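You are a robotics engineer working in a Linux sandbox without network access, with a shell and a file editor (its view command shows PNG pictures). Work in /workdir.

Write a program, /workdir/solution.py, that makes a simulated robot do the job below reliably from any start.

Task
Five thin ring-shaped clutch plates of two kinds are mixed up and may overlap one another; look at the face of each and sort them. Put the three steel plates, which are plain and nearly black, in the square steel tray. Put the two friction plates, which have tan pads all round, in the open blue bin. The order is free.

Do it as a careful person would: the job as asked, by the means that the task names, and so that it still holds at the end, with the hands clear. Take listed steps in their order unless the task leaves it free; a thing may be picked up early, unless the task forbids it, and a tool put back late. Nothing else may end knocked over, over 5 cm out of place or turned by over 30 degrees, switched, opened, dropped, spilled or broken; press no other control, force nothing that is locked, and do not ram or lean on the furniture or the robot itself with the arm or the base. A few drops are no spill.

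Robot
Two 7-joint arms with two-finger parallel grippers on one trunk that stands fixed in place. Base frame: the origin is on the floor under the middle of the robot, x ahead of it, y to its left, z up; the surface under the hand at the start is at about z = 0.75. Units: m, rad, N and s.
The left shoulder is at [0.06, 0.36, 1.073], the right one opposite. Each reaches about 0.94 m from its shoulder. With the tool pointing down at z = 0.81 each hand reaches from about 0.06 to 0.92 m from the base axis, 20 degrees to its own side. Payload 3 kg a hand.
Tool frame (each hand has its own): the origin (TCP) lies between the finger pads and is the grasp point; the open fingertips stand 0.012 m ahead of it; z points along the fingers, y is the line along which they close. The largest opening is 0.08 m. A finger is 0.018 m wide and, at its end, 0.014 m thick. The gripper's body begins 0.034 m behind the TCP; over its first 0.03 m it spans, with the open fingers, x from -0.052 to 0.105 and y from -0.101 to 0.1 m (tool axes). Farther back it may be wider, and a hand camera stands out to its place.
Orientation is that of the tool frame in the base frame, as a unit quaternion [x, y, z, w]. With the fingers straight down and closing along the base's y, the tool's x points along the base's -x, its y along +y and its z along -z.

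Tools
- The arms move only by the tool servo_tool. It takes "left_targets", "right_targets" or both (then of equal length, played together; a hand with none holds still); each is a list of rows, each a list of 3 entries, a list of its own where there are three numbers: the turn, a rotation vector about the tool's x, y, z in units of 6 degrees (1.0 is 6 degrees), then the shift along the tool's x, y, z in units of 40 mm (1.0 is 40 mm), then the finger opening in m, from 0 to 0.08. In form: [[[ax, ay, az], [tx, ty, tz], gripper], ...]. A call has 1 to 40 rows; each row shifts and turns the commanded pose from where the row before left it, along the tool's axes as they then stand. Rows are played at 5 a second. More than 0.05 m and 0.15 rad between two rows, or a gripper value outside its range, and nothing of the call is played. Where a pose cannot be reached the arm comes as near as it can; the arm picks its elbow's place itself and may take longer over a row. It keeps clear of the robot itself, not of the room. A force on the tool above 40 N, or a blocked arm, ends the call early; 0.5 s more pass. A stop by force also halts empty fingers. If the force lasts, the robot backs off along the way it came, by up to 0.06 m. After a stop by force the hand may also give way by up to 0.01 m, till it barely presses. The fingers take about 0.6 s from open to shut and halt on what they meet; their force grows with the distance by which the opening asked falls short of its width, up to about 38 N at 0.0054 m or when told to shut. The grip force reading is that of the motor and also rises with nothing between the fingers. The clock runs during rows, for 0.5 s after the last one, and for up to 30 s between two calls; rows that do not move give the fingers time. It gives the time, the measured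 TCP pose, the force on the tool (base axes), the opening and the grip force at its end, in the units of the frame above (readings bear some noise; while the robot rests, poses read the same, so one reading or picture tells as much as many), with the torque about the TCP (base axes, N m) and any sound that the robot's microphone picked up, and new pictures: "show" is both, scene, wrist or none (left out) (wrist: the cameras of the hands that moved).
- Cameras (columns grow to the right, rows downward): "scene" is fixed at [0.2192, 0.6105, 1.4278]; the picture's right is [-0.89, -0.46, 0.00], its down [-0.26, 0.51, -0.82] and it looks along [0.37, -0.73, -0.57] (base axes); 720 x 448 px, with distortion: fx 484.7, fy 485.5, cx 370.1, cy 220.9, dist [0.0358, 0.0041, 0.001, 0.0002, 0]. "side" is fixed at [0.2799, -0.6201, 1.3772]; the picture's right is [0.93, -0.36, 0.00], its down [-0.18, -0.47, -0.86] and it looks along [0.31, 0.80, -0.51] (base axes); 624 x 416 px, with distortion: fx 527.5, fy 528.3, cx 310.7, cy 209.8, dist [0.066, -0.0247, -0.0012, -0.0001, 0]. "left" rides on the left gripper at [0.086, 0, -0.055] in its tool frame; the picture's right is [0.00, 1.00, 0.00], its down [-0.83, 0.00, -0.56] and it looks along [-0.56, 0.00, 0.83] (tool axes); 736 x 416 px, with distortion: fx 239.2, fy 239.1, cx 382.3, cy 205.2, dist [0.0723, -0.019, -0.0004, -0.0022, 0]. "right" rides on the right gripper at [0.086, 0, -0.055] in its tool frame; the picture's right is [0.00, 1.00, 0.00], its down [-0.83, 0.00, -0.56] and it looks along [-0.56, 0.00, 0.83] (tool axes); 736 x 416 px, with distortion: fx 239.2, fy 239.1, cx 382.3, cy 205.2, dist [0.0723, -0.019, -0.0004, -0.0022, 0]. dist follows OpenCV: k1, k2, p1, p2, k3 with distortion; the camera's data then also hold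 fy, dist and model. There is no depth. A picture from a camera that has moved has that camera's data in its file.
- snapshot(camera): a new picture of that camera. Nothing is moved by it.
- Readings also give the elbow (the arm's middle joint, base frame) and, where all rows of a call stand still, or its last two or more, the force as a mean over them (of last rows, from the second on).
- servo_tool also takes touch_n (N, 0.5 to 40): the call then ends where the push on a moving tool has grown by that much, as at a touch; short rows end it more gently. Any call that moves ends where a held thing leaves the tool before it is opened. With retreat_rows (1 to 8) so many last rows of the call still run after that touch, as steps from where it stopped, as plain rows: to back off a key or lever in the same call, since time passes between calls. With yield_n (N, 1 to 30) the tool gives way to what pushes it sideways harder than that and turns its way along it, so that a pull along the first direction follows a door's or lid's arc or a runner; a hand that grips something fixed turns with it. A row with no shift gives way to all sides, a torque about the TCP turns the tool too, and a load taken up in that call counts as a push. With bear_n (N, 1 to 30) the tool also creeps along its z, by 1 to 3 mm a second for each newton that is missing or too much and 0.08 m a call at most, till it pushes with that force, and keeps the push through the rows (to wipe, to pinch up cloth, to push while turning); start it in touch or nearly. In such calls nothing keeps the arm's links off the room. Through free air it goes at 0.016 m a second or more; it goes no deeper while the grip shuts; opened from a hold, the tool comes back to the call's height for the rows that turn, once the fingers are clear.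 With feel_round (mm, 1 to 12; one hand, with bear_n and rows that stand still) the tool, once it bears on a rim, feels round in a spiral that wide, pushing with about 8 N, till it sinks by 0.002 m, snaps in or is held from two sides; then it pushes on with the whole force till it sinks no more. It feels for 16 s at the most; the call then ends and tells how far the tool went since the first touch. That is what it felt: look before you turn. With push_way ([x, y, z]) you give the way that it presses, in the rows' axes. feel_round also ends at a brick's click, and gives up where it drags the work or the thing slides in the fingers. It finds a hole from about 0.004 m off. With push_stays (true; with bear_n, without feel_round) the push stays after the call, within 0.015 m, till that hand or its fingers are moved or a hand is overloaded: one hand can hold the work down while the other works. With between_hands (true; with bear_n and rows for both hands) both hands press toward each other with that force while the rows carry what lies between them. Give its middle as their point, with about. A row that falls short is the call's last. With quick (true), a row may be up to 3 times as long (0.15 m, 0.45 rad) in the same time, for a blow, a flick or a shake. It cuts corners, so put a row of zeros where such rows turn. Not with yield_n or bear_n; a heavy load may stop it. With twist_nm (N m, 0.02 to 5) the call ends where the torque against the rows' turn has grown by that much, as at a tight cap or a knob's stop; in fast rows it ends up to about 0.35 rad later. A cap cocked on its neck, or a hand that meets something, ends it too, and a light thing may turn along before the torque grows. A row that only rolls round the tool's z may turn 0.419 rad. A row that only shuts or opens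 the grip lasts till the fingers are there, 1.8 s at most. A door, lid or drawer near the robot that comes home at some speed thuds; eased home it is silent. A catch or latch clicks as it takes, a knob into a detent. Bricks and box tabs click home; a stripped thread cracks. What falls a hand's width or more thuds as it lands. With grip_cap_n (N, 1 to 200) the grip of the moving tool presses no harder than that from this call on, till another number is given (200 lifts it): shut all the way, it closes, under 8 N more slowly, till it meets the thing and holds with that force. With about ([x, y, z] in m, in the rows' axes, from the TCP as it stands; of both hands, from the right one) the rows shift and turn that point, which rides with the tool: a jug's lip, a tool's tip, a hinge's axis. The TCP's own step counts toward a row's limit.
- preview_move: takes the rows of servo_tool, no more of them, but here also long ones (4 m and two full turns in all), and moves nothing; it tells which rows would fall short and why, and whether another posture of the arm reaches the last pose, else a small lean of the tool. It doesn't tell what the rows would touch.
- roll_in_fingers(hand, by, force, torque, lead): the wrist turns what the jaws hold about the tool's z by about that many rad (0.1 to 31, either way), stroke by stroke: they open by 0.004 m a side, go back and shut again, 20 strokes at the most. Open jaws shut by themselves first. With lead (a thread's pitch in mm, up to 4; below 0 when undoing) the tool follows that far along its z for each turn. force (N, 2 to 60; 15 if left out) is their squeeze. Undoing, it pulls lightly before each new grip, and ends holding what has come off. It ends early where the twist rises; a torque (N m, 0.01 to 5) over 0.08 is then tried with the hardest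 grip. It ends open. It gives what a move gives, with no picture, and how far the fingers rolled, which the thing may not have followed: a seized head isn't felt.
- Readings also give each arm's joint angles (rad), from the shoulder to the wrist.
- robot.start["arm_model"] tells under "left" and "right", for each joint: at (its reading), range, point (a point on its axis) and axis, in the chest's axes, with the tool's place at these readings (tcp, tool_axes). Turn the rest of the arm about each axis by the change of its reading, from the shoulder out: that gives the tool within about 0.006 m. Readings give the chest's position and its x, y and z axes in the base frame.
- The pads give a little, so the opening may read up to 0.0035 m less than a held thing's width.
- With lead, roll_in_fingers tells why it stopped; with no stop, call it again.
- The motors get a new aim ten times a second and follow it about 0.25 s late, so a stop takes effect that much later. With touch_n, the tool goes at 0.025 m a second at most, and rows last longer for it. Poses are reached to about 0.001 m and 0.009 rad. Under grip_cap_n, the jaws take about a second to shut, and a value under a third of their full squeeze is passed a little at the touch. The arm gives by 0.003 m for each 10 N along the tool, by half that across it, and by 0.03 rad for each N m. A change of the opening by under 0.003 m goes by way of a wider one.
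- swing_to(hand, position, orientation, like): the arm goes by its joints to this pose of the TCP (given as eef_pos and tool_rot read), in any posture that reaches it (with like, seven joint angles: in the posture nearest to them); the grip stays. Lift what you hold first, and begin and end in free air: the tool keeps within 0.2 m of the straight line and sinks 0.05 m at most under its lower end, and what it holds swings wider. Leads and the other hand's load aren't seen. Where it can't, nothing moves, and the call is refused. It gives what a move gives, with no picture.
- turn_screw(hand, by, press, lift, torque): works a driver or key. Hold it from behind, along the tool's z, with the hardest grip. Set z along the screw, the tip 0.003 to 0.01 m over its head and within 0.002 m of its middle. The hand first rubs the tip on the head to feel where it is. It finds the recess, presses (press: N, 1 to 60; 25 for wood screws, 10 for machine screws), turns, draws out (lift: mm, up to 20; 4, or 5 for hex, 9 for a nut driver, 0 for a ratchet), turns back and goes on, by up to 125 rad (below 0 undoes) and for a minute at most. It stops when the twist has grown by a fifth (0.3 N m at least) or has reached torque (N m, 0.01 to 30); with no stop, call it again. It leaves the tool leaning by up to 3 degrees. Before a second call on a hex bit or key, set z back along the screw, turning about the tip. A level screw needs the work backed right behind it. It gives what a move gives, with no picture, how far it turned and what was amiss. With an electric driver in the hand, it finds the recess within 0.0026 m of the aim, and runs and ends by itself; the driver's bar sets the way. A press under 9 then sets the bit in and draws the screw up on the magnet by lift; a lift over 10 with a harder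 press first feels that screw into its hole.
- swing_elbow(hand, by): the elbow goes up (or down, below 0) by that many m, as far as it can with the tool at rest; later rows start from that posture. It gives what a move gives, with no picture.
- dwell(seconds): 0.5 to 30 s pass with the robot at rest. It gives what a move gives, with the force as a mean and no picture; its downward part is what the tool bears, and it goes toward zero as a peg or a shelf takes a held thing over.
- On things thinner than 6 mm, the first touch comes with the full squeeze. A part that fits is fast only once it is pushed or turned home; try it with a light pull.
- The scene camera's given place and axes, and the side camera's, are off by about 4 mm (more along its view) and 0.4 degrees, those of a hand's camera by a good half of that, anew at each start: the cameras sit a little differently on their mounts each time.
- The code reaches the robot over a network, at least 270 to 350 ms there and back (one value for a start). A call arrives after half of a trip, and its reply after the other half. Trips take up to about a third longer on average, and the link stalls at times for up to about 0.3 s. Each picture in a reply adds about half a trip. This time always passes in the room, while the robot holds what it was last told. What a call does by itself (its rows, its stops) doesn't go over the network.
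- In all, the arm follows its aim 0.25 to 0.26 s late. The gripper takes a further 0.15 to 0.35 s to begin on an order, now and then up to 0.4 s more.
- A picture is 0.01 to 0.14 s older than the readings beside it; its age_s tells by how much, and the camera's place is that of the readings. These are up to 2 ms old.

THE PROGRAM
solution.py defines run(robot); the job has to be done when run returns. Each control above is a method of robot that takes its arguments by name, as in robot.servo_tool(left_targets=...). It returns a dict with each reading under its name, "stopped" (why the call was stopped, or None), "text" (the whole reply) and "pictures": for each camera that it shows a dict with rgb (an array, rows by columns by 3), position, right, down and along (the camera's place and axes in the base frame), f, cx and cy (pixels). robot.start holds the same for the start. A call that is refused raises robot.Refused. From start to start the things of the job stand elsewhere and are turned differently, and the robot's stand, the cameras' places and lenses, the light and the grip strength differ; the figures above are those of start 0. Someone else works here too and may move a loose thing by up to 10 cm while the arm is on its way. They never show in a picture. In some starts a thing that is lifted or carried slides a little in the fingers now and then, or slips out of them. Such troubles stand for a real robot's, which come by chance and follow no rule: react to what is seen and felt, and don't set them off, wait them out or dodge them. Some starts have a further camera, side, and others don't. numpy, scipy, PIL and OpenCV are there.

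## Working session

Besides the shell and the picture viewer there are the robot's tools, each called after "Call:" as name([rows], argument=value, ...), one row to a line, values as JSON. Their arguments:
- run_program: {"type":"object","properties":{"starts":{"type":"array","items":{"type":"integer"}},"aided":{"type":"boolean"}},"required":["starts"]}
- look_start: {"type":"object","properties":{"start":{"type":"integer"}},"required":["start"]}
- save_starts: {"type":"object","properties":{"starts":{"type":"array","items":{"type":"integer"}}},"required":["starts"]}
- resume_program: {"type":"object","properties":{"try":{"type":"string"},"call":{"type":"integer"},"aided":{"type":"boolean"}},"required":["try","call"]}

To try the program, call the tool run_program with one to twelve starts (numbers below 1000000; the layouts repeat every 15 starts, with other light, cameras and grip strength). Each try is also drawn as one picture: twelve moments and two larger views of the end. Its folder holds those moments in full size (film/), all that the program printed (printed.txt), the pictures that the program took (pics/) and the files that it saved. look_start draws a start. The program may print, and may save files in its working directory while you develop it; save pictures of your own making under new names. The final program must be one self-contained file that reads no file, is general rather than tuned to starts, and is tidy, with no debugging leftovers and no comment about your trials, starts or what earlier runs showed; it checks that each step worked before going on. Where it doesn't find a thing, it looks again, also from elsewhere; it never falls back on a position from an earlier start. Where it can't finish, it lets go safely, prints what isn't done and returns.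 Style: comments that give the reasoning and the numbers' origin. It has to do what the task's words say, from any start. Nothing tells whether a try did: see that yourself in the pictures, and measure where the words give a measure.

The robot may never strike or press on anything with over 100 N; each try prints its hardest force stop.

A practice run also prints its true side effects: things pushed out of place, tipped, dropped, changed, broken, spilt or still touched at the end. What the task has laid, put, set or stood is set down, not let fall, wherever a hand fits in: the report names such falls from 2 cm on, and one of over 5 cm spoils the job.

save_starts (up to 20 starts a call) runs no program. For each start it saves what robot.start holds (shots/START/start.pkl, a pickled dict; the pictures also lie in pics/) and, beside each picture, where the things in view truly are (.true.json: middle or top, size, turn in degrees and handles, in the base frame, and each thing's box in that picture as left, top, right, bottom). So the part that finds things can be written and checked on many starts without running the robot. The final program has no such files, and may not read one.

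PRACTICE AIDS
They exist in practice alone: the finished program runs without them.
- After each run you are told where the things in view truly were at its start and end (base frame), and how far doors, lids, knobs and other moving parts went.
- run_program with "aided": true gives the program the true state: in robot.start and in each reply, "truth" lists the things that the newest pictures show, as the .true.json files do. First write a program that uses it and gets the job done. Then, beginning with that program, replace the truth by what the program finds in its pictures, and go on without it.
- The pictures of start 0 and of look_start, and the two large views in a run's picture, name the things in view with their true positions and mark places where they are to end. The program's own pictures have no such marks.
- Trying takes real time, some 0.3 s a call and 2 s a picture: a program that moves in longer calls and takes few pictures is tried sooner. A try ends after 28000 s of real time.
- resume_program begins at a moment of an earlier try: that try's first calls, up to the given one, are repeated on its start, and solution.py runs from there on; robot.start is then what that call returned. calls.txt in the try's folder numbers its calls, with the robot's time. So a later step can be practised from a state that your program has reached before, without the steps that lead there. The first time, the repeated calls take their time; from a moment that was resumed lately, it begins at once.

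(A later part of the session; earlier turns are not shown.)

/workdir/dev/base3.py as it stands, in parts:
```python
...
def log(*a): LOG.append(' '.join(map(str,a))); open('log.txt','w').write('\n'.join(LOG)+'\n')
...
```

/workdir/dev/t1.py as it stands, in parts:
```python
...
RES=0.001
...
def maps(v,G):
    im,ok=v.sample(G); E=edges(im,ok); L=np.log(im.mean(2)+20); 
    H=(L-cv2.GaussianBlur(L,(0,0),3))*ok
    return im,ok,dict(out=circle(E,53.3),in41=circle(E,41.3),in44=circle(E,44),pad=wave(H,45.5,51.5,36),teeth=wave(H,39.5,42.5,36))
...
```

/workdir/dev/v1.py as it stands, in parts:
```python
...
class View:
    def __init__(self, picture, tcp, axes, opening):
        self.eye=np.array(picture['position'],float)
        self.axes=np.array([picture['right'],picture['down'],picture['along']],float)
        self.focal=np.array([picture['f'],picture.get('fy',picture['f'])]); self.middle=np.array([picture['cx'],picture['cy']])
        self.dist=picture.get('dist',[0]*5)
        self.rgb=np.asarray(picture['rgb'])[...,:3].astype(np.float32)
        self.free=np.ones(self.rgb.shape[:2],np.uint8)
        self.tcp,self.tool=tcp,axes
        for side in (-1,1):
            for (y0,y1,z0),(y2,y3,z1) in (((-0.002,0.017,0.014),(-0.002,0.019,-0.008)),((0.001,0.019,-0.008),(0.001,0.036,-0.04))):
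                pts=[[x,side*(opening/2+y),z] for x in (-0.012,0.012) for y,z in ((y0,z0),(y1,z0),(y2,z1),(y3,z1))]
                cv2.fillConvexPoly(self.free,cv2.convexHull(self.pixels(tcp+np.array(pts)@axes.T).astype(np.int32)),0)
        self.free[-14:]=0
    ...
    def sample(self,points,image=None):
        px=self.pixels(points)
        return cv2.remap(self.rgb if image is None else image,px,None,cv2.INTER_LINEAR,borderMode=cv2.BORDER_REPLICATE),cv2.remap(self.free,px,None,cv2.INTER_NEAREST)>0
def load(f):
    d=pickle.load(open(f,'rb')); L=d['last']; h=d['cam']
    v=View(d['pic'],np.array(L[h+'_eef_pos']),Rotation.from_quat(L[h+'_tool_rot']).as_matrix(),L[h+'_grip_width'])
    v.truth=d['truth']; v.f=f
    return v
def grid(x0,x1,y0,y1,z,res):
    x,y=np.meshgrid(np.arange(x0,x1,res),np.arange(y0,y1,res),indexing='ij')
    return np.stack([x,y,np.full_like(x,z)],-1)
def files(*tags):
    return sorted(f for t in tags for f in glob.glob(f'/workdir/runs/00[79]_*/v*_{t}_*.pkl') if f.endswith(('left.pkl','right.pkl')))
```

View /workdir/m_a.png

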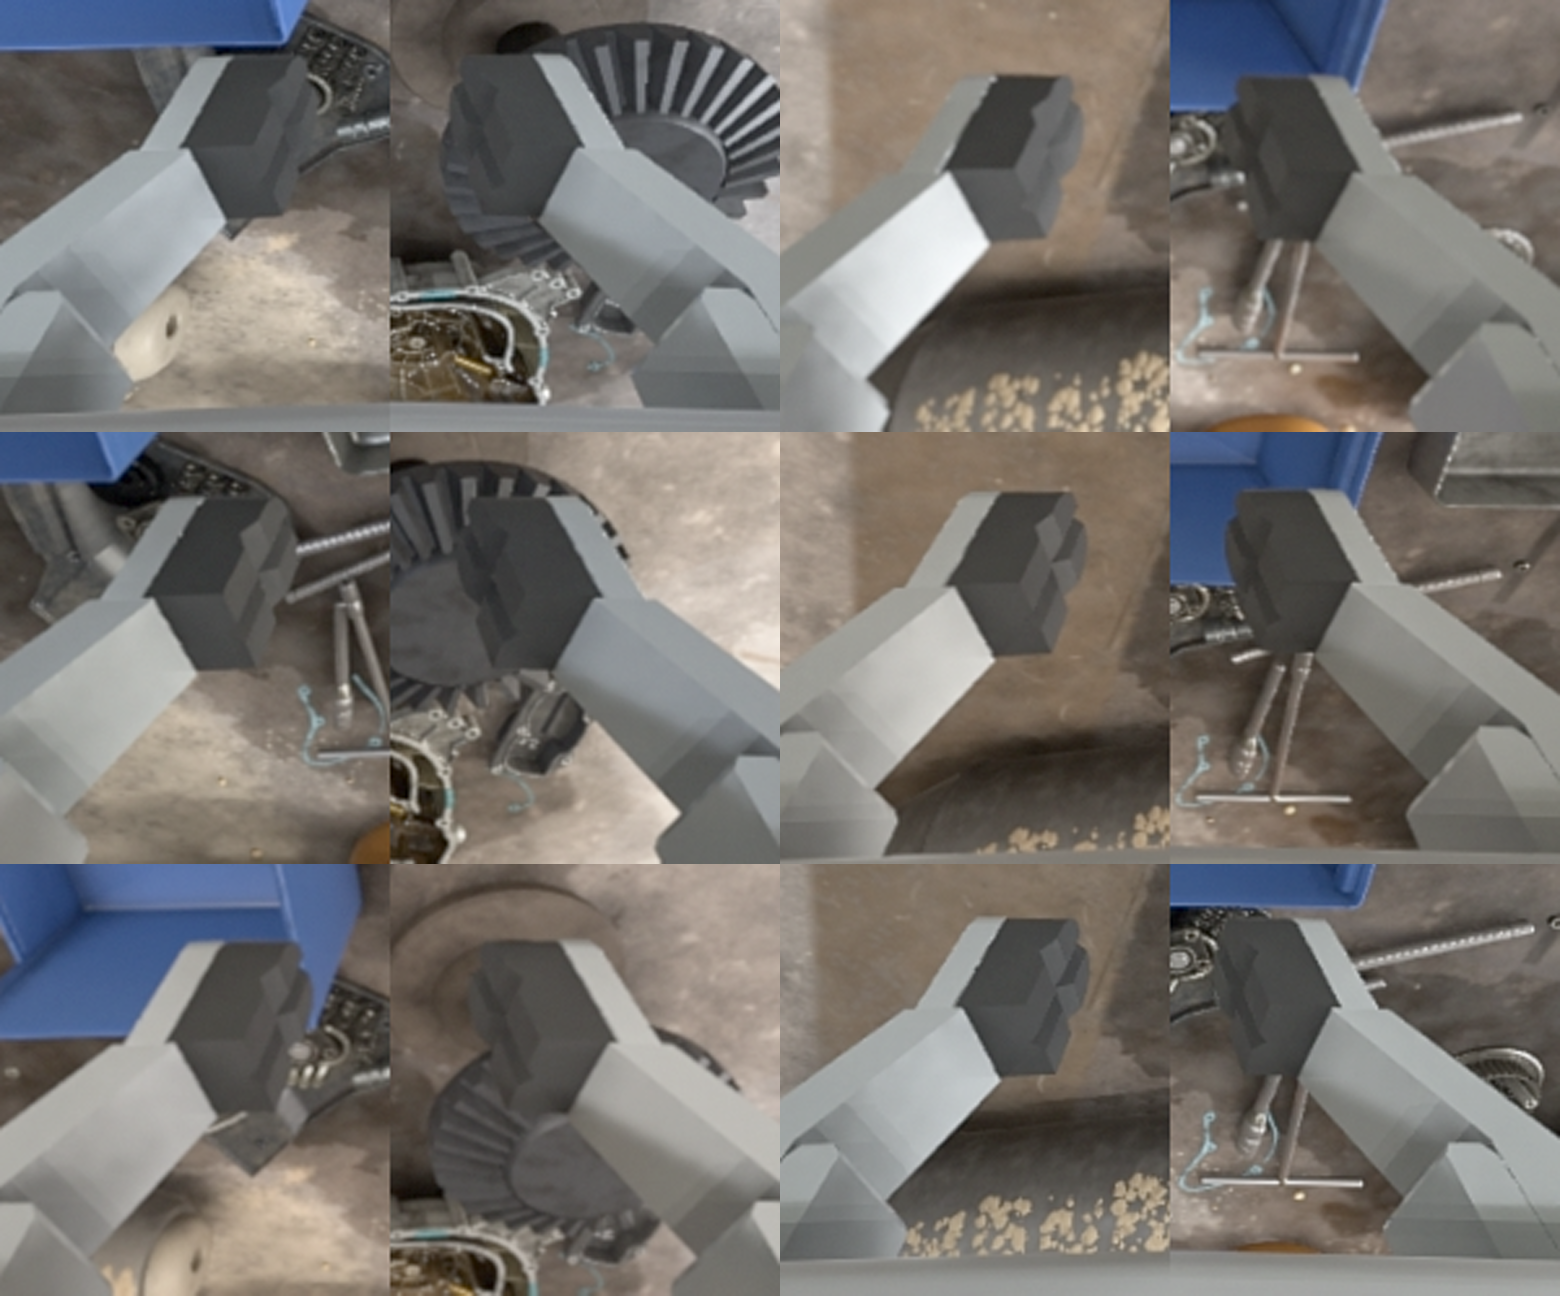

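```bash
cd /workdir && cat > dev/t4.py <<'E'
import sys; sys.path.insert(0,'/workdir/dev')
from v1 import *
def mount(v,opening,X=0.0088,Y=0.0105,Z=-0.0065):
    t=np.linspace(0.001,0.014,14)
    seam=np.r_[np.c_[X+0*t,Y+0*t,Z+t],np.c_[X-t,Y+0*t,Z+0*t]]
    seam=np.r_[seam+[0,opening/2,0],(seam+[0,opening/2,0])*[1,-1,1]]
    out=np.c_[0*seam[:,0],np.sign(seam[:,1])*0.0008,0*seam[:,0]]
    L=np.log(v.rgb.mean(2)+20); best=np.zeros(3)
    for span,step in((0.008,0.001),(0.001,0.0002)):
        a=np.arange(-span,span+step/2,step); E=best+np.stack(np.meshgrid(a,a,a),-1).reshape(-1,3)
        g=lambda P:v.sample(v.tcp+(P[None]-E[:,None])@v.tool.T,L)[0]
        d=np.minimum(g(seam+out)-g(seam-out),0.9).reshape(len(E),4,-1).mean(2)
        s=d.mean(1)+d.min(1); best=E[s.argmax()]
    return best,d[s.argmax()]
if __name__=='__main__':
    np.set_printoptions(precision=1,suppress=True,linewidth=170)
    D={}
    for f in files('survey','mid','hover'):
        v=load(f); d=pickle.load(open(f,'rb')); w=d['last'][d['cam']+'_grip_width']
        e,q=mount(v,w); D.setdefault((f.split('/')[-2],d['cam'][0]),{}).setdefault('open' if w>0.07 else 'shut',[]).append(np.r_[e*1000,q.min()*10])
    for k in sorted(D): print(k,*[f"{t} {np.mean(a,0)} sd {np.std(a,0)[:3].max():.1f}" for t,a in D[k].items()])
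    for t in('open','shut'): print(t,np.mean([np.mean(D[k][t],0) for k in D if t in D[k]],0))
E
time python3 dev/t4.py
```

```text
('007_start0', 'l') open [ 1.5 -0.6 -4.   8.9] sd 0.2 shut [ 4.2 -0.7 -6.6  8.5] sd 0.3
('007_start0', 'r') open [ 2.7  0.6 -4.4  8.9] sd 0.4 shut [ 4.6  0.8 -6.9  8.6] sd 0.4
('007_start1', 'l') open [ 3.9 -0.1  0.2  8.8] sd 0.3 shut [ 6.4 -0.  -2.8  8.2] sd 0.6
('007_start1', 'r') open [-2.5 -0.4 -1.6  8.7] sd 0.4 shut [-0.8 -0.7 -3.9  8.3] sd 0.1
('007_start2', 'l') open [ 2.4 -0.4 -5.3  8.3] sd 0.5 shut [ 4.3  0.1 -8.   7.7] sd 0.6
('007_start2', 'r') open [-0.2 -0.1 -2.7  8.7] sd 0.3 shut [ 1.7  0.1 -5.3  8.3] sd 0.3
('007_start3', 'l') open [ 2.3 -0.3  0.1  8.6] sd 0.7 shut [ 4.3 -0.1 -2.1  8.1] sd 0.2
('007_start3', 'r') open [ 3.6  1.1 -2.1  8.2] sd 0.2 shut [ 5.5  1.6 -4.7  7.8] sd 0.2
('007_start4', 'l') open [ 0.3  1.9 -0.4  8.9] sd 0.5 shut [ 3.3  2.3 -2.5  8.6] sd 0.4
('007_start4', 'r') open [-1.3  2.3 -2.5  8.6] sd 0.4 shut [ 0.8  2.1 -4.9  8.3] sd 0.6
('007_start5', 'l') open [0.  0.8 2.6 8.9] sd 0.3 shut [2.1 1.3 0.6 8.5] sd 0.2
('007_start5', 'r') open [ 1.8  1.9 -5.7  8.4] sd 0.6 shut [ 4.1  1.8 -8.3  7.9] sd 0.2
('009_start10', 'l') open [ 2.2 -1.  -3.8  8.5] sd 0.5 shut [ 4.2 -0.8 -5.4  8.4] sd 0.2
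('009_start10', 'r') open [ 3.   0.  -6.2  8.8] sd 0.2 shut [ 5.3 -0.7 -8.5  8.5] sd 0.3
('009_start11', 'l') open [-0.8  1.3  0.6  8.9] sd 0.5 shut [ 0.9  1.6 -1.2  8.6] sd 0.2
('009_start11', 'r') open [ 4.9  2.7 -2.   8.8] sd 0.6 shut [ 7.2  2.8 -4.6  8.2] sd 0.6
('009_start12', 'l') open [ 1.1  0.  -2.6  8.5] sd 0.3 shut [ 2.9 -0.2 -4.7  8.3] sd 0.3
('009_start12', 'r') open [ 2.9 -1.4 -6.   8.7] sd 0.2 shut [ 5.7 -1.5 -8.7  8.4] sd 0.5
('009_start13', 'l') open [ 5.  -0.9 -2.   8.4] sd 0.1 shut [ 7.1 -0.9 -4.   8.4] sd 0.3
('009_start13', 'r') open [4.6 1.7 0.1 7.8] sd 0.2 shut [ 7.2  1.5 -2.3  7.8] sd 0.5
('009_start14', 'l') open [-1.1 -0.5 -1.3  8.7] sd 0.2 shut [ 0.6 -0.6 -2.5  8.2] sd 0.2
('009_start14', 'r') open [ 1.5  0.9 -3.8  8.7] sd 0.3 shut [ 4.7  0.7 -6.5  8.2] sd 0.6
('009_start2', 'l') open [ 2.4 -0.2 -5.1  8.2] sd 0.5 shut [ 3.9 -0.1 -7.3  7.7] sd 0.2
('009_start2', 'r') open [-0.5  0.1 -2.7  8.8] sd 0.2 shut [ 2.8 -0.1 -5.6  8.2] sd 0.2
('009_start4', 'l') open [ 0.5  2.2 -0.6  8.9] sd 0.4 shut [ 2.9  2.1 -2.1  8.7] sd 0.4
('009_start4', 'r') open [-0.9  2.  -3.1  8.5] sd 0.3 shut [ 1.9  2.2 -5.2  8.5] sd 0.4
('009_start6', 'l') open [ 1.6 -1.2  0.7  8.9] sd 0.3 shut [ 2.6 -1.2 -1.1  8.1] sd 0.2
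('009_start6', 'r') open [ 0.3  3.6 -2.6  8.7] sd 0.3 shut [ 2.9  4.2 -5.5  8.3] sd 0.4
('009_start7', 'l') open [ 6.4 -2.  -4.6  8.6] sd 0.4 shut [ 8.1 -2.  -6.4  8.2] sd 0.3
('009_start7', 'r') open [ 3.5  2.3 -7.3  8.7] sd 0.3 shut [ 5.1  2.2 -9.   3.9] sd 0.1
('009_start8', 'l') open [-0.1  2.3 -5.5  8.6] sd 0.2 shut [ 1.5  2.6 -7.6  8.2] sd 0.3
('009_start8', 'r') open [ 3.9  1.9 -6.5  8.6] sd 0.2 shut [ 5.4  2.  -8.9  7.9] sd 0.4
('009_start9', 'l') open [ 1.4  2.2 -3.6  8.6] sd 0.2 shut [ 3.5  2.2 -5.4  8.2] sd 0.3
('009_start9', 'r') open [ 0.5 -0.5 -4.5  8.7] sd 0.2 shut [ 3.5 -0.6 -7.4  8.3] sd 0.4
open [ 1.7  0.7 -2.9  8.6]
shut [ 3.8  0.7 -5.2  8.1]
real	0m34.022s
user	0m28.707s
sys	0m6.158s
```

```bash
cd /workdir && cat > dev/t5.py <<'E'
import sys; sys.path.insert(0,'/workdir/dev')
from t4 import *
from t2 import *
np.set_printoptions(precision=1,suppress=True,linewidth=170)
X,Y,Z=map(float,sys.argv[1:4])
D={};E={}
for f in files('survey','hover')[::1]:
    v=load(f); d=pickle.load(open(f,'rb')); w=d['last'][d['cam']+'_grip_width']; k=(f.split('/')[-2],d['cam'][0])
    t='open' if w>0.07 else 'shut'
    if t in D.get(k,{}): continue
    e,q=mount(v,w,X,Y,Z); D.setdefault(k,{})[t]=e*1000
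print('mean',np.mean([D[k]['open'] for k in D],0),'shut-open',np.mean([D[k]['shut']-D[k]['open'] for k in D if 'shut' in D[k]],0))
if len(sys.argv)>4:
  for tag in('survey','mid','hover'):
    A=[]
    for f in files(tag):
        v=load(f); k=(f.split('/')[-2],f.split('_')[-1][0]); v.eye+=v.tool@D[k]['open']/1000
        T=sorted([t for t in v.truth if t['name'] in('steel clutch plate','worn friction plate') and t['centre'][0]<0.61 and t['centre'][2]<0.76],key=lambda t:t['centre'][1])[:1]
        for t in T:
            c=np.array(t['centre']); G=grid(c[0]-0.07,c[0]+0.07,c[1]-0.07,c[1]+0.07,0.754,RES); im,ok,M=maps(v,G)
            Q=M['pad'] if 'worn' in t['name'] else M['out']+M['in41']*0.5
            i,j=np.unravel_index(Q[62:79,62:79].argmax(),(17,17)); A.append(np.r_[(G[62+i,62+j]-c)[:2]*1000,'worn' in t['name']])
    A=np.array(A)
    for k in(0,1):
        if (A[:,2]==k).any(): print(tag,k,(A[:,2]==k).sum(),A[A[:,2]==k,:2].mean(0),A[A[:,2]==k,:2].std(0),abs(A[A[:,2]==k,:2]).max(0))
E
python3 dev/t5.py 0.0088 0.0090 -0.0065; python3 dev/t5.py 0.0088 0.0095 -0.0050 1
```

```text
mean [-0.3  0.6 -1.4] shut-open [-0.2  0.1 -0.6]
mean [ 0.4  0.7 -0.4] shut-open [ 0.7  0.1 -1.2]
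survey 0 34 [-0.8 -0.7] [1.1 1. ] [3. 3.]
mid 0 59 [-0.7 -0.6] [0.6 0.7] [2. 3.]
mid 1 40 [-0.1 -0.4] [0.7 0.5] [1. 1.]
hover 0 57 [-0.3 -0. ] [1.1 0.7] [3. 2.]
hover 1 36 [0.1 0.2] [0.8 0.7] [2. 2.]
```

```bash
cd /workdir && mkdir -p src && cat > src/a_head.py <<'E'
"""Sort five clutch plates: the steel ones into the tray, the friction ones into the bin.

Each round surveys the bench with both hand cameras, takes the plate that lies on top
and sets it down in its container.  A steel plate is held from inside its hole and is
carried low.  A friction plate is pinched across its rim: the hand does not fit into the
bin, so it leans over the bin's wall until the plate's far edge rests on the floor.

Lengths are in m and angles in degrees.  The sizes of the things and of the hand are
measured from camera pictures, unless the robot's data sheet is named.
"""
from dataclasses import dataclass

import cv2
import numpy as np
from scipy.ndimage import maximum_filter, uniform_filter1d
from scipy.optimize import minimize
from scipy.spatial.transform import Rotation

STEEL, FRICTION = "steel", "friction"
WANTED = {STEEL: 3, FRICTION: 2}

BENCH = 0.75                    # height of the work top (data sheet)
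FLOOR = BENCH + 0.004           # floor of either container; also the mean height of piled plates
AREA = (0.36, 1.0, -0.62, 0.62)  # x and y limits of what the arms can reach on the bench

OUTER = 0.0533                  # outer radius of both kinds of plate
TEETH = 0.0413                  # radius of a steel plate's toothed hole
RIM = 0.0485                    # radius of the middle of a friction plate's rim
BEATS = 36                      # pads, or teeth, round one plate

TRAY_HALF, TRAY_TOP = 0.084, BENCH + 0.04
BIN_HALF, BIN_TOP = np.array([0.073, 0.1165]), BENCH + 0.125
BIN_FRONT = BENCH + 0.07        # top of the low wall at the bin's open end, its own -y

TIP = 0.012                     # the fingertips stand this far ahead of the TCP (data sheet)
DOWN = np.diag([-1.0, 1.0, -1.0])  # fingers down, closing along y, camera on the robot's side
UP = np.array([0.0, 0.0, 1.0])


def turn(axis, degrees):
    return Rotation.from_euler(axis, degrees, degrees=True).as_matrix()


def upright(yaw):
    return turn("z", yaw) @ DOWN


def above(place, z):
    return np.array([place[0], place[1], z])


def apart(a, b):
    """Level distance between two places."""
    return float(np.hypot(a[0] - b[0], a[1] - b[1]))


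def wrap(angle, period):
    return (angle + period / 2) % period - period / 2


@dataclass(eq=False)
class Plate:
    kind: str
    centre: np.ndarray
    score: float
    view: "View"


@dataclass(eq=False)
class Box:
    """The tray or the bin; its centre lies on the bench."""
    centre: np.ndarray
    yaw: float
    half: np.ndarray
    top: float

    def local(self, points):
        return (np.asarray(points) - self.centre) @ turn("z", self.yaw)

    def world(self, points):
        return np.asarray(points) @ turn("z", self.yaw).T + self.centre

    def holds(self, place):
        # A plate inside has its centre at least its radius, less some slack, from the walls.
        return bool((np.abs(self.local(place)[:2]) < self.half - 0.03).all())

    def gap(self, points, hollow=False):
        """Least distance of the points from the solid box, or from its walls alone."""
        q = self.local(points)
        level = (np.abs(q[..., :2]) - self.half).max(-1)
        level = np.abs(level + 0.002) - 0.002 if hollow else level
        return float(np.maximum(level, q[..., 2] + BENCH - self.top).min())

E
cat > src/b_view.py <<'E'

# ---------------------------------------------------------------- pictures

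class View:
    """A hand camera's picture, read at points in space."""

    def __init__(self, picture, tcp, tool, opening, mount_error=(0, 0, 0)):
        self.tcp, self.tool, self.opening = tcp, tool, opening
        self.eye = np.array(picture["position"], float) + tool @ mount_error
        self.axes = np.array([picture["right"], picture["down"], picture["along"]], float)
        self.focal = np.array([picture["f"], picture.get("fy", picture["f"])])
        self.middle = np.array([picture["cx"], picture["cy"]])
        self.dist = picture.get("dist", [0] * 5)
        self.rgb = np.asarray(picture["rgb"])[..., :3].astype(np.float32)
        # Logarithms make contrast independent of exposure; 20 keeps the grain of black down.
        self.log = np.log(self.rgb + 20)
        self.grey = self.log.mean(2)
        self.free = self._unhidden()

    def _unhidden(self):
        """Mask of the pixels that the fingers and the gripper's body leave free."""
        free = np.ones(self.grey.shape, np.uint8)
        # Sections through one finger, with 2 mm to spare: (inner y, outer y, z).
        sections = [(-0.002, 0.016, 0.014), (-0.002, 0.018, -0.008), (0.004, 0.035, -0.04)]
        for side in (-1, 1):
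            for pair in (sections[:2], sections[1:]):
                corners = np.array([[x, side * (self.opening / 2 + y), z] for x in (-0.011, 0.011)
                                    for inner, outer, z in pair for y in (inner, outer)])
                outline = self.pixels(self.tcp + corners @ self.tool.T).astype(np.int32)
                cv2.fillConvexPoly(free, cv2.convexHull(outline), 0)
        free[int(self.middle[1] + 0.76 * self.focal[1]):] = 0
        return free

    def pixels(self, points):
        q = (points - self.eye) @ self.axes.T
        depth = np.maximum(q[..., 2], 1e-3)
        # The lens model folds back far outside the picture, so such rays are clipped.
        x, y = np.clip(q[..., 0] / depth, -1.9, 1.9), np.clip(q[..., 1] / depth, -1.3, 1.3)
        k1, k2, p1, p2, k3 = self.dist
        r2 = x * x + y * y
        gain = 1 + r2 * (k1 + r2 * (k2 + r2 * k3))
        u = x * gain + 2 * p1 * x * y + p2 * (r2 + 2 * x * x)
        v = y * gain + p1 * (r2 + 2 * y * y) + 2 * p2 * x * y
        return (np.stack([u, v], -1) * self.focal + self.middle).astype(np.float32)

    def read(self, image, points):
        """Values of the image at a 2-D array of points, and which of them are in sight."""
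        at = self.pixels(points)
        values = cv2.remap(image, at, None, cv2.INTER_LINEAR, borderMode=cv2.BORDER_REPLICATE)
        return values, cv2.remap(self.free, at, None, cv2.INTER_NEAREST) > 0


def level_grid(area, z, step):
    x, y = np.meshgrid(np.arange(*area[:2], step), np.arange(*area[2:], step), indexing="ij")
    return np.stack([x, y, np.full_like(x, z)], -1)


def around(place, reach):
    return place[0] - reach, place[0] + reach, place[1] - reach, place[1] + reach


def edge_field(view, grid, floor):
    """Edge directions as (cos, sin) of the doubled angle, near 1 long for any clear edge.

    Glare turns black steel white, so neither an edge's sign nor its strength counts.
    """
    image, seen = view.read(view.log, grid)
    image = cv2.GaussianBlur(image, (0, 0), 1.0)
    gx, gy = cv2.Sobel(image, -1, 0, 1, scale=1 / 8), cv2.Sobel(image, -1, 1, 0, scale=1 / 8)
    xx, yy, xy = (gx * gx).mean(2), (gy * gy).mean(2), (gx * gy).mean(2)
    seen = cv2.erode(seen.astype(np.uint8), np.ones((5, 5), np.uint8))
    weight = seen / (xx + yy + floor ** 2)
    return (xx - yy) * weight, 2 * xy * weight, seen


def find_mount_error(view):
    """Where the camera really sits on the hand, from the seams of the two finger pads.

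    Each dark pad meets its light finger in a V that shows against any background.  The
    camera is shifted until both Vs lie where the fingers' shape puts them.
    """
    t = np.linspace(0.001, 0.014, 14)[:, None]
    corner = np.array([0.0088, view.opening / 2 + 0.009, -0.0053])
    seam = np.vstack([corner + t * [0, 0, 1], corner - t * [1, 0, 0]])
    seam = np.vstack([seam, seam * [1, -1, 1]])
    outward = np.sign(seam) * [0, 0.0008, 0]
    best = np.zeros(3)
    for span, step in ((0.009, 0.001), (0.001, 0.0002)):
        steps = np.arange(-span, span + step / 2, step)
        shifts = best + np.stack(np.meshgrid(steps, steps, steps), -1).reshape(-1, 3)
        light, dark = (view.read(view.grey, view.tcp + (line - shifts[:, None]) @ view.tool.T)[0]
                       for line in (seam + outward, seam - outward))
        contrast = np.minimum(light - dark, 0.9).reshape(len(shifts), 4, -1).mean(2)
        index = np.argmax(contrast.mean(1) + contrast.min(1))
        best = shifts[index]
    return best if contrast[index].min() > 0.3 else np.zeros(3)

E
cat > src/c_plates.py <<'E'

# ---------------------------------------------------------------- plates

ANGLES = np.radians(np.arange(360))
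CIRCLE = np.stack([np.cos(ANGLES), np.sin(ANGLES), 0 * ANGLES], -1)
PAD_RADII = np.array([0.046, 0.0475, 0.049, 0.0505])
TOOTH_RADII = TEETH + np.array([-0.001, 0, 0.001])


def beat(view, centre, radii, axes=np.eye(3)):
    """The 36-fold pattern along a circle, for each degree a phasor up to 1 long."""
    values, seen = view.read(view.grey, centre + radii[:, None, None] * CIRCLE @ axes.T)
    period = 360 // BEATS
    wave = values.mean(0)
    wave = 2 * (wave - uniform_filter1d(wave, period, mode="wrap")) * np.exp(-1j * BEATS * ANGLES)
    wave = uniform_filter1d(wave, period, mode="wrap")
    return wave / (np.abs(wave) + 0.04) * seen.all(0)   # 0.04: ripple of grain alone


def find_plates(view, area=AREA):
    """Plates that lie about level, each with its kind read from its face.

    Friction plates are found by their ring of pads, steel ones by two concentric edges
    round a face without pads.  The map has one pixel to the millimetre.
    """
    grid = level_grid(area, FLOOR, 0.001)
    kx, ky = np.mgrid[-58:59, -58:59] * 0.001
    radius, angle = np.hypot(kx, ky), np.arctan2(ky, kx)

    def match(image, ring, wave):
        kernel = (ring * wave / ring.sum()).astype(np.float32)
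        return cv2.filter2D(image.astype(np.float32), -1, kernel, borderType=cv2.BORDER_CONSTANT)

    def edge_at(r):
        ring = np.exp(-0.5 * ((radius - r) / 0.0008) ** 2)
        return match(cos2, ring, np.cos(2 * angle)) + match(sin2, ring, np.sin(2 * angle))

    def peaks(response, least):
        i, j = np.nonzero((response == maximum_filter(response, 9)) & (response > least))
        return sorted(zip(i, j), key=lambda at: -response[at])[:20]

    cos2, sin2, seen = edge_field(view, grid, 0.03)
    edges = edge_at(OUTER) + 0.5 * edge_at(TEETH)
    grey = view.read(view.grey, grid)[0]
    fine = (grey - cv2.GaussianBlur(grey, (0, 0), 3)) * seen
    band = 1.0 * (np.abs(radius - RIM) <= 0.003)
    pads = np.hypot(match(fine, band, np.cos(BEATS * angle)), match(fine, band, np.sin(BEATS * angle)))

    # Scores are about the share of the circle that fits; chance patterns stay below 0.45.
    found = [Plate(FRICTION, grid[at], abs(beat(view, grid[at], PAD_RADII).mean()), view)
             for at in peaks(pads, 0.03)]
    for at in peaks(edges, 0.5):
        if abs(beat(view, grid[at], PAD_RADII).mean()) < 0.3:
            teeth = abs(beat(view, grid[at], TOOTH_RADII).mean())
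            found.append(Plate(STEEL, grid[at], (edges[at] + 0.5 * teeth) / 1.65, view))
    return distinct([plate for plate in found if plate.score > LEAST])

LEAST = 0.5

def distinct(plates):
    """Keep the best sighting of each plate; a ring also echoes up to 2 cm off its centre."""
    kept = []
    for plate in sorted(plates, key=lambda p: -p.score):
        if all(other.kind != plate.kind or apart(other.centre, plate.centre) > 0.02 for other in kept):
            kept.append(plate)
    return kept


def pads_showing(plate, other):
    """Share of a friction plate's pad pattern that shows where another plate crosses it."""
    wave = beat(plate.view, plate.centre, PAD_RADII)
    off = np.linalg.norm(plate.centre + RIM * CIRCLE - other.centre, axis=1)
    crossing = np.abs(off - 0.0475) < 0.0025
    if not crossing.any():
        return 0.5
    return float(np.clip((wave[crossing] / wave.mean()).real.mean(), 0, 1))


def covered(plate, plates):
    """About how many plates lie on this one.  Steel on steel cannot be told and counts little."""
    count = 0.0
    for other in plates:
        if other is plate or apart(other.centre, plate.centre) > 2 * OUTER - 0.004:
            continue
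        signs = [1 - pads_showing(plate, other)] if plate.kind == FRICTION else []
        signs += [pads_showing(other, plate)] if other.kind == FRICTION else []
        count += np.mean(signs) if signs else 0.1
    return count


def held_plate_fit(view, kind, centre, axes):
    """How well a plate of this kind at this pose in the tool's frame matches the picture."""
    centre, axes = view.tcp + view.tool @ centre, view.tool @ axes
    return abs(beat(view, centre, PAD_RADII if kind == FRICTION else TOOTH_RADII, axes).mean())

E
cat > dev/h.py <<'E'
import pickle,glob,sys
exec(''.join(open(f).read() for f in sorted(glob.glob('/workdir/src/[a-d]_*.py'))))
np.set_printoptions(precision=2,suppress=True,linewidth=170)
_E={}
def raw(f,e=(0,0,0)):
    d=pickle.load(open(f,'rb')); L=d['last']; h=d['cam']
    v=View(d['pic'],np.array(L[h+'_eef_pos']),Rotation.from_quat(L[h+'_tool_rot']).as_matrix(),L[h+'_grip_width'],e)
    v.truth=d['truth']; v.f=f[-36:]; return v
def load(f):
    run=f.rsplit('/',1)[0]; h=f.rsplit('_',1)[1]
    if (run,h) not in _E: _E[run,h]=find_mount_error(raw(sorted(glob.glob(run+'/v*_survey_'+h))[0]))
    return raw(f,_E[run,h])
def files(*tags):
    return sorted(f for t in tags for f in glob.glob(f'/workdir/runs/00[79]_*/v*_{t}_*.pkl') if f.endswith(('left.pkl','right.pkl')))
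KIND={'steel clutch plate':STEEL,'worn friction plate':FRICTION}
def thing(v,n):
    t=[t for t in v.truth if t['name']==n]; return t[0] if t else None
E
cat > dev/t6.py <<'E'
exec(open('/workdir/dev/h.py').read())
LEAST=0.35
for tag in sys.argv[1:]:
    S={};wrong=0;n=0;marg=[]
    for f in files(tag)[::1 if tag in('survey',) else 2]:
        v=load(f); P=find_plates(v); T=[t for t in v.truth if t['name'] in KIND]
        loose=sorted([t for t in T if t['centre'][0]<0.61 and t['centre'][2]<0.76 and t['centre'][1]<0.15],key=lambda t:t['centre'][1])
        for t in loose:
            m=[p.score for p in P if p.kind==KIND[t['name']] and apart(p.centre,t['centre'])<0.005]
            if tag!='hover' or t is loose[0]: S.setdefault(KIND[t['name']],[]).append((max(m+[0]),v.f,t['centre']))
        for p in P:
            if all(p.kind!=KIND[t['name']] or apart(p.centre,t['centre'])>0.015 for t in T): S.setdefault('false '+p.kind,[]).append((p.score,v.f,p.centre))
        Q=[p for p in P if p.score>0.5 and p.centre[0]<0.61 and p.centre[1]<0.15]
        if len(Q)>1 and tag!='hover':
            c=[covered(p,Q) for p in Q]; top=Q[np.argmin(c)]; n+=1; marg.append(np.diff(np.sort(c))[0])
            if apart(top.centre,loose[0]['centre'])>0.01: print('order',v.f,[(p.kind[0],round(p.centre[1],3),round(x,2)) for p,x in zip(Q,c)])
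    for k,a in S.items():
        a.sort(key=lambda r:r[0],reverse='false' in k); print(tag,k,len(a),np.percentile([r[0] for r in a],[0,5,50,95,100]))
        for r in a[:3]: print('     ',round(r[0],2),r[1],r[2])
    if marg: print('margin',n,np.percentile(marg,[0,5,50]))
E
(python3 dev/t6.py survey hover > /tmp/o1 &) ; time python3 dev/t6.py mid; sleep 20; cat /tmp/o1
```

```text
order dir/runs/007_start0/v19_mid_left.pkl [('f', np.float64(0.089), np.float64(0.26)), ('s', np.float64(0.139), np.float64(1.09)), ('s', np.float64(0.039), np.float64(0.86))]
order dir/runs/007_start1/v19_mid_left.pkl [('f', np.float64(-0.01), np.float64(0.48)), ('s', np.float64(0.039), np.float64(1.1)), ('s', np.float64(-0.061), np.float64(0.62))]
order dir/runs/007_start2/v19_mid_left.pkl [('f', np.float64(0.04), np.float64(0.3)), ('s', np.float64(0.09), np.float64(1.1)), ('s', np.float64(-0.011), np.float64(0.8))]
order dir/runs/007_start5/v19_mid_left.pkl [('f', np.float64(0.091), np.float64(0.44)), ('s', np.float64(0.141), np.float64(1.1)), ('s', np.float64(0.04), np.float64(0.66))]
order ir/runs/009_start10/v18_mid_left.pkl [('f', np.float64(-0.01), np.float64(0.43)), ('s', np.float64(0.039), np.float64(1.1)), ('s', np.float64(-0.061), np.float64(0.67))]
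order ir/runs/009_start11/v18_mid_left.pkl [('f', np.float64(-0.01), np.float64(0.45)), ('s', np.float64(0.04), np.float64(1.1)), ('s', np.float64(-0.06), np.float64(0.65))]
order ir/runs/009_start12/v18_mid_left.pkl [('s', np.float64(0.089), np.float64(1.1)), ('f', np.float64(0.04), np.float64(0.5)), ('s', np.float64(-0.011), np.float64(0.6))]
order ir/runs/009_start14/v18_mid_left.pkl [('f', np.float64(0.089), np.float64(0.38)), ('s', np.float64(0.139), np.float64(1.1)), ('s', np.float64(0.039), np.float64(0.72))]
order dir/runs/009_start7/v42_mid_left.pkl [('s', np.float64(0.039), 0.1), ('s', np.float64(-0.014), 0.1)]
order dir/runs/009_start9/v18_mid_left.pkl [('f', np.float64(0.039), np.float64(0.26)), ('s', np.float64(0.089), np.float64(1.1)), ('s', np.float64(-0.011), np.float64(0.84))]
mid steel 89 [0.58 0.65 0.81 0.94 0.97]
      0.58 dir/runs/009_start7/v42_mid_left.pkl [0.554, -0.013, 0.756]
      0.58 dir/runs/009_start7/v26_mid_left.pkl [0.555, -0.03, 0.755]
      0.65 dir/runs/007_start2/v03_mid_left.pkl [0.499, -0.01, 0.754]
mid friction 56 [0.46 0.81 0.86 0.89 0.9 ]
      0.46 dir/runs/009_start7/v42_mid_left.pkl [0.549, -0.013, 0.753]
      0.8 dir/runs/009_start7/v26_mid_left.pkl [0.55, -0.01, 0.753]
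      0.81 dir/runs/007_start5/v03_mid_left.pkl [0.499, -0.01, 0.754]
mid false friction 6 [0.35 0.35 0.36 0.37 0.38]
      0.38 dir/runs/007_start0/v03_mid_left.pkl [0.58 0.04 0.75]
      0.37 ir/runs/009_start2/v09_mid_right.pkl [0.48 0.03 0.75]
      0.37 dir/runs/007_start0/v03_mid_left.pkl [ 0.52 -0.    0.75]
mid false steel 1 [0.42 0.42 0.42 0.42 0.42]
      0.42 ir/runs/009_start10/v34_mid_left.pkl [0.62 0.21 0.75]
margin 39 [0.   0.1  0.45]
real	0m50.272s
user	0m46.967s
sys	0m2.511s
```

```bash
cd /workdir && cat /tmp/o1 | sed -e 's/np.float64//g' | cut -c1-170; python3 - <<'E'
exec(open('/workdir/dev/h.py').read())
ims=[]
for f in ['runs/009_start9/v18_mid_left.pkl','runs/009_start9/v02_mid_left.pkl','runs/009_start9/v01_survey_right.pkl','runs/009_start9/v09_mid_right.pkl']:
    v=load('/workdir/'+f); im=v.read(v.rgb,level_grid((0.435,0.565,-0.18,0.16),FLOOR,0.0004))[0]
    ims.append((255*(im[:,:,::-1]/255)**0.7).astype(np.uint8))
cv2.imwrite('m_a.png',np.vstack([np.hstack(ims[:2]),np.hstack(ims[2:])]))
E
```

```text
order runs/007_start3/v01_survey_right.pkl [('s', (-0.061), (0.84)), ('s', (0.137), (0.85)), ('f', (-0.01), (0.76)), ('f', (0.089), (0.95)), ('s', (0.039), (2.0))]
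order /runs/007_start4/v00_survey_left.pkl [('s', (-0.061), (0.81)), ('f', (-0.012), (0.79)), ('f', (0.089), (1.06)), ('s', (0.04), (1.64)), ('s', (0.14), (1.1))]
order /runs/007_start5/v00_survey_left.pkl [('s', (-0.057), (0.81)), ('f', (-0.009), (0.79)), ('f', (0.091), (0.88)), ('s', (0.043), (1.82)), ('s', (0.142), (1.1))]
order uns/009_start12/v01_survey_right.pkl [('s', (0.09), (1.1)), ('f', (-0.059), (0.74)), ('f', (0.042), (0.93)), ('s', (-0.11), (0.91)), ('s', (-0.008), (1.71))]
order runs/009_start14/v00_survey_left.pkl [('s', (-0.063), (0.86)), ('f', (-0.013), (0.74)), ('f', (0.088), (0.94)), ('s', (0.139), (1.1)), ('s', (0.039), (1.76))]
order runs/009_start2/v01_survey_right.pkl [('s', (0.089), (1.0)), ('f', (-0.059), (0.79)), ('f', (0.041), (0.95)), ('s', (-0.11), (0.82)), ('s', (-0.009), (1.84))]
order /runs/009_start4/v00_survey_left.pkl [('s', (-0.061), (0.83)), ('f', (-0.012), (0.77)), ('f', (0.089), (1.08)), ('s', (0.14), (1.1)), ('s', (0.04), (1.62))]
order /runs/009_start6/v00_survey_left.pkl [('s', (-0.06), (0.8)), ('f', (0.09), (0.87)), ('f', (-0.01), (0.8)), ('s', (0.141), (1.1)), ('s', (0.042), (1.83))]
order runs/009_start7/v01_survey_right.pkl [('f', (-0.109), (0.8)), ('f', (-0.009), (0.9)), ('s', (0.04), (1.1)), ('s', (-0.16), (0.8)), ('s', (-0.059), (1.8))]
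survey steel 102 [0.61 0.65 0.76 0.88 0.91]
      0.61 /runs/007_start3/v00_survey_left.pkl [0.549, 0.04, 0.754]
      0.61 /runs/007_start5/v00_survey_left.pkl [0.499, 0.14, 0.751]
      0.61 /runs/009_start8/v00_survey_left.pkl [0.499, 0.14, 0.751]
survey friction 68 [0.74 0.75 0.82 0.86 0.87]
      0.74 runs/009_start6/v01_survey_right.pkl [0.599, -0.01, 0.754]
      0.74 runs/009_start11/v00_survey_left.pkl [0.499, -0.11, 0.754]
      0.75 /runs/009_start6/v00_survey_left.pkl [0.599, -0.01, 0.754]
survey false friction 3 [0.35 0.35 0.35 0.36 0.36]
      0.36 /runs/007_start0/v00_survey_left.pkl [ 0.52 -0.    0.75]
      0.35 runs/009_start11/v00_survey_left.pkl [ 0.52 -0.1   0.75]
      0.35 runs/009_start8/v01_survey_right.pkl [ 0.48 -0.    0.75]
margin 34 [0.   0.01 0.12]
hover steel 28 [0.65 0.67 0.83 0.99 1.  ]
      0.65 r/runs/009_start7/v43_hover_left.pkl [0.554, -0.013, 0.756]
      0.66 r/runs/007_start0/v04_hover_left.pkl [0.499, -0.06, 0.754]
      0.69 r/runs/007_start5/v04_hover_left.pkl [0.499, -0.06, 0.754]
hover friction 18 [0.   0.33 0.86 0.9  0.91]
      0 runs/009_start14/v26_hover_right.pkl [0.599, 0.09, 0.753]
      0.39 /runs/009_start6/v36_hover_right.pkl [0.599, 0.09, 0.753]
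      0.74 /runs/009_start8/v10_hover_right.pkl [0.499, -0.01, 0.754]
hover false friction 3 [0.36 0.36 0.36 0.36 0.36]
      0.36 r/runs/009_start9/v03_hover_left.pkl [ 0.5  -0.04  0.75]
      0.36 r/runs/009_start9/v19_hover_left.pkl [ 0.56 -0.04  0.75]
      0.36 r/runs/009_start6/v19_hover_left.pkl [0.58 0.08 0.75]
```

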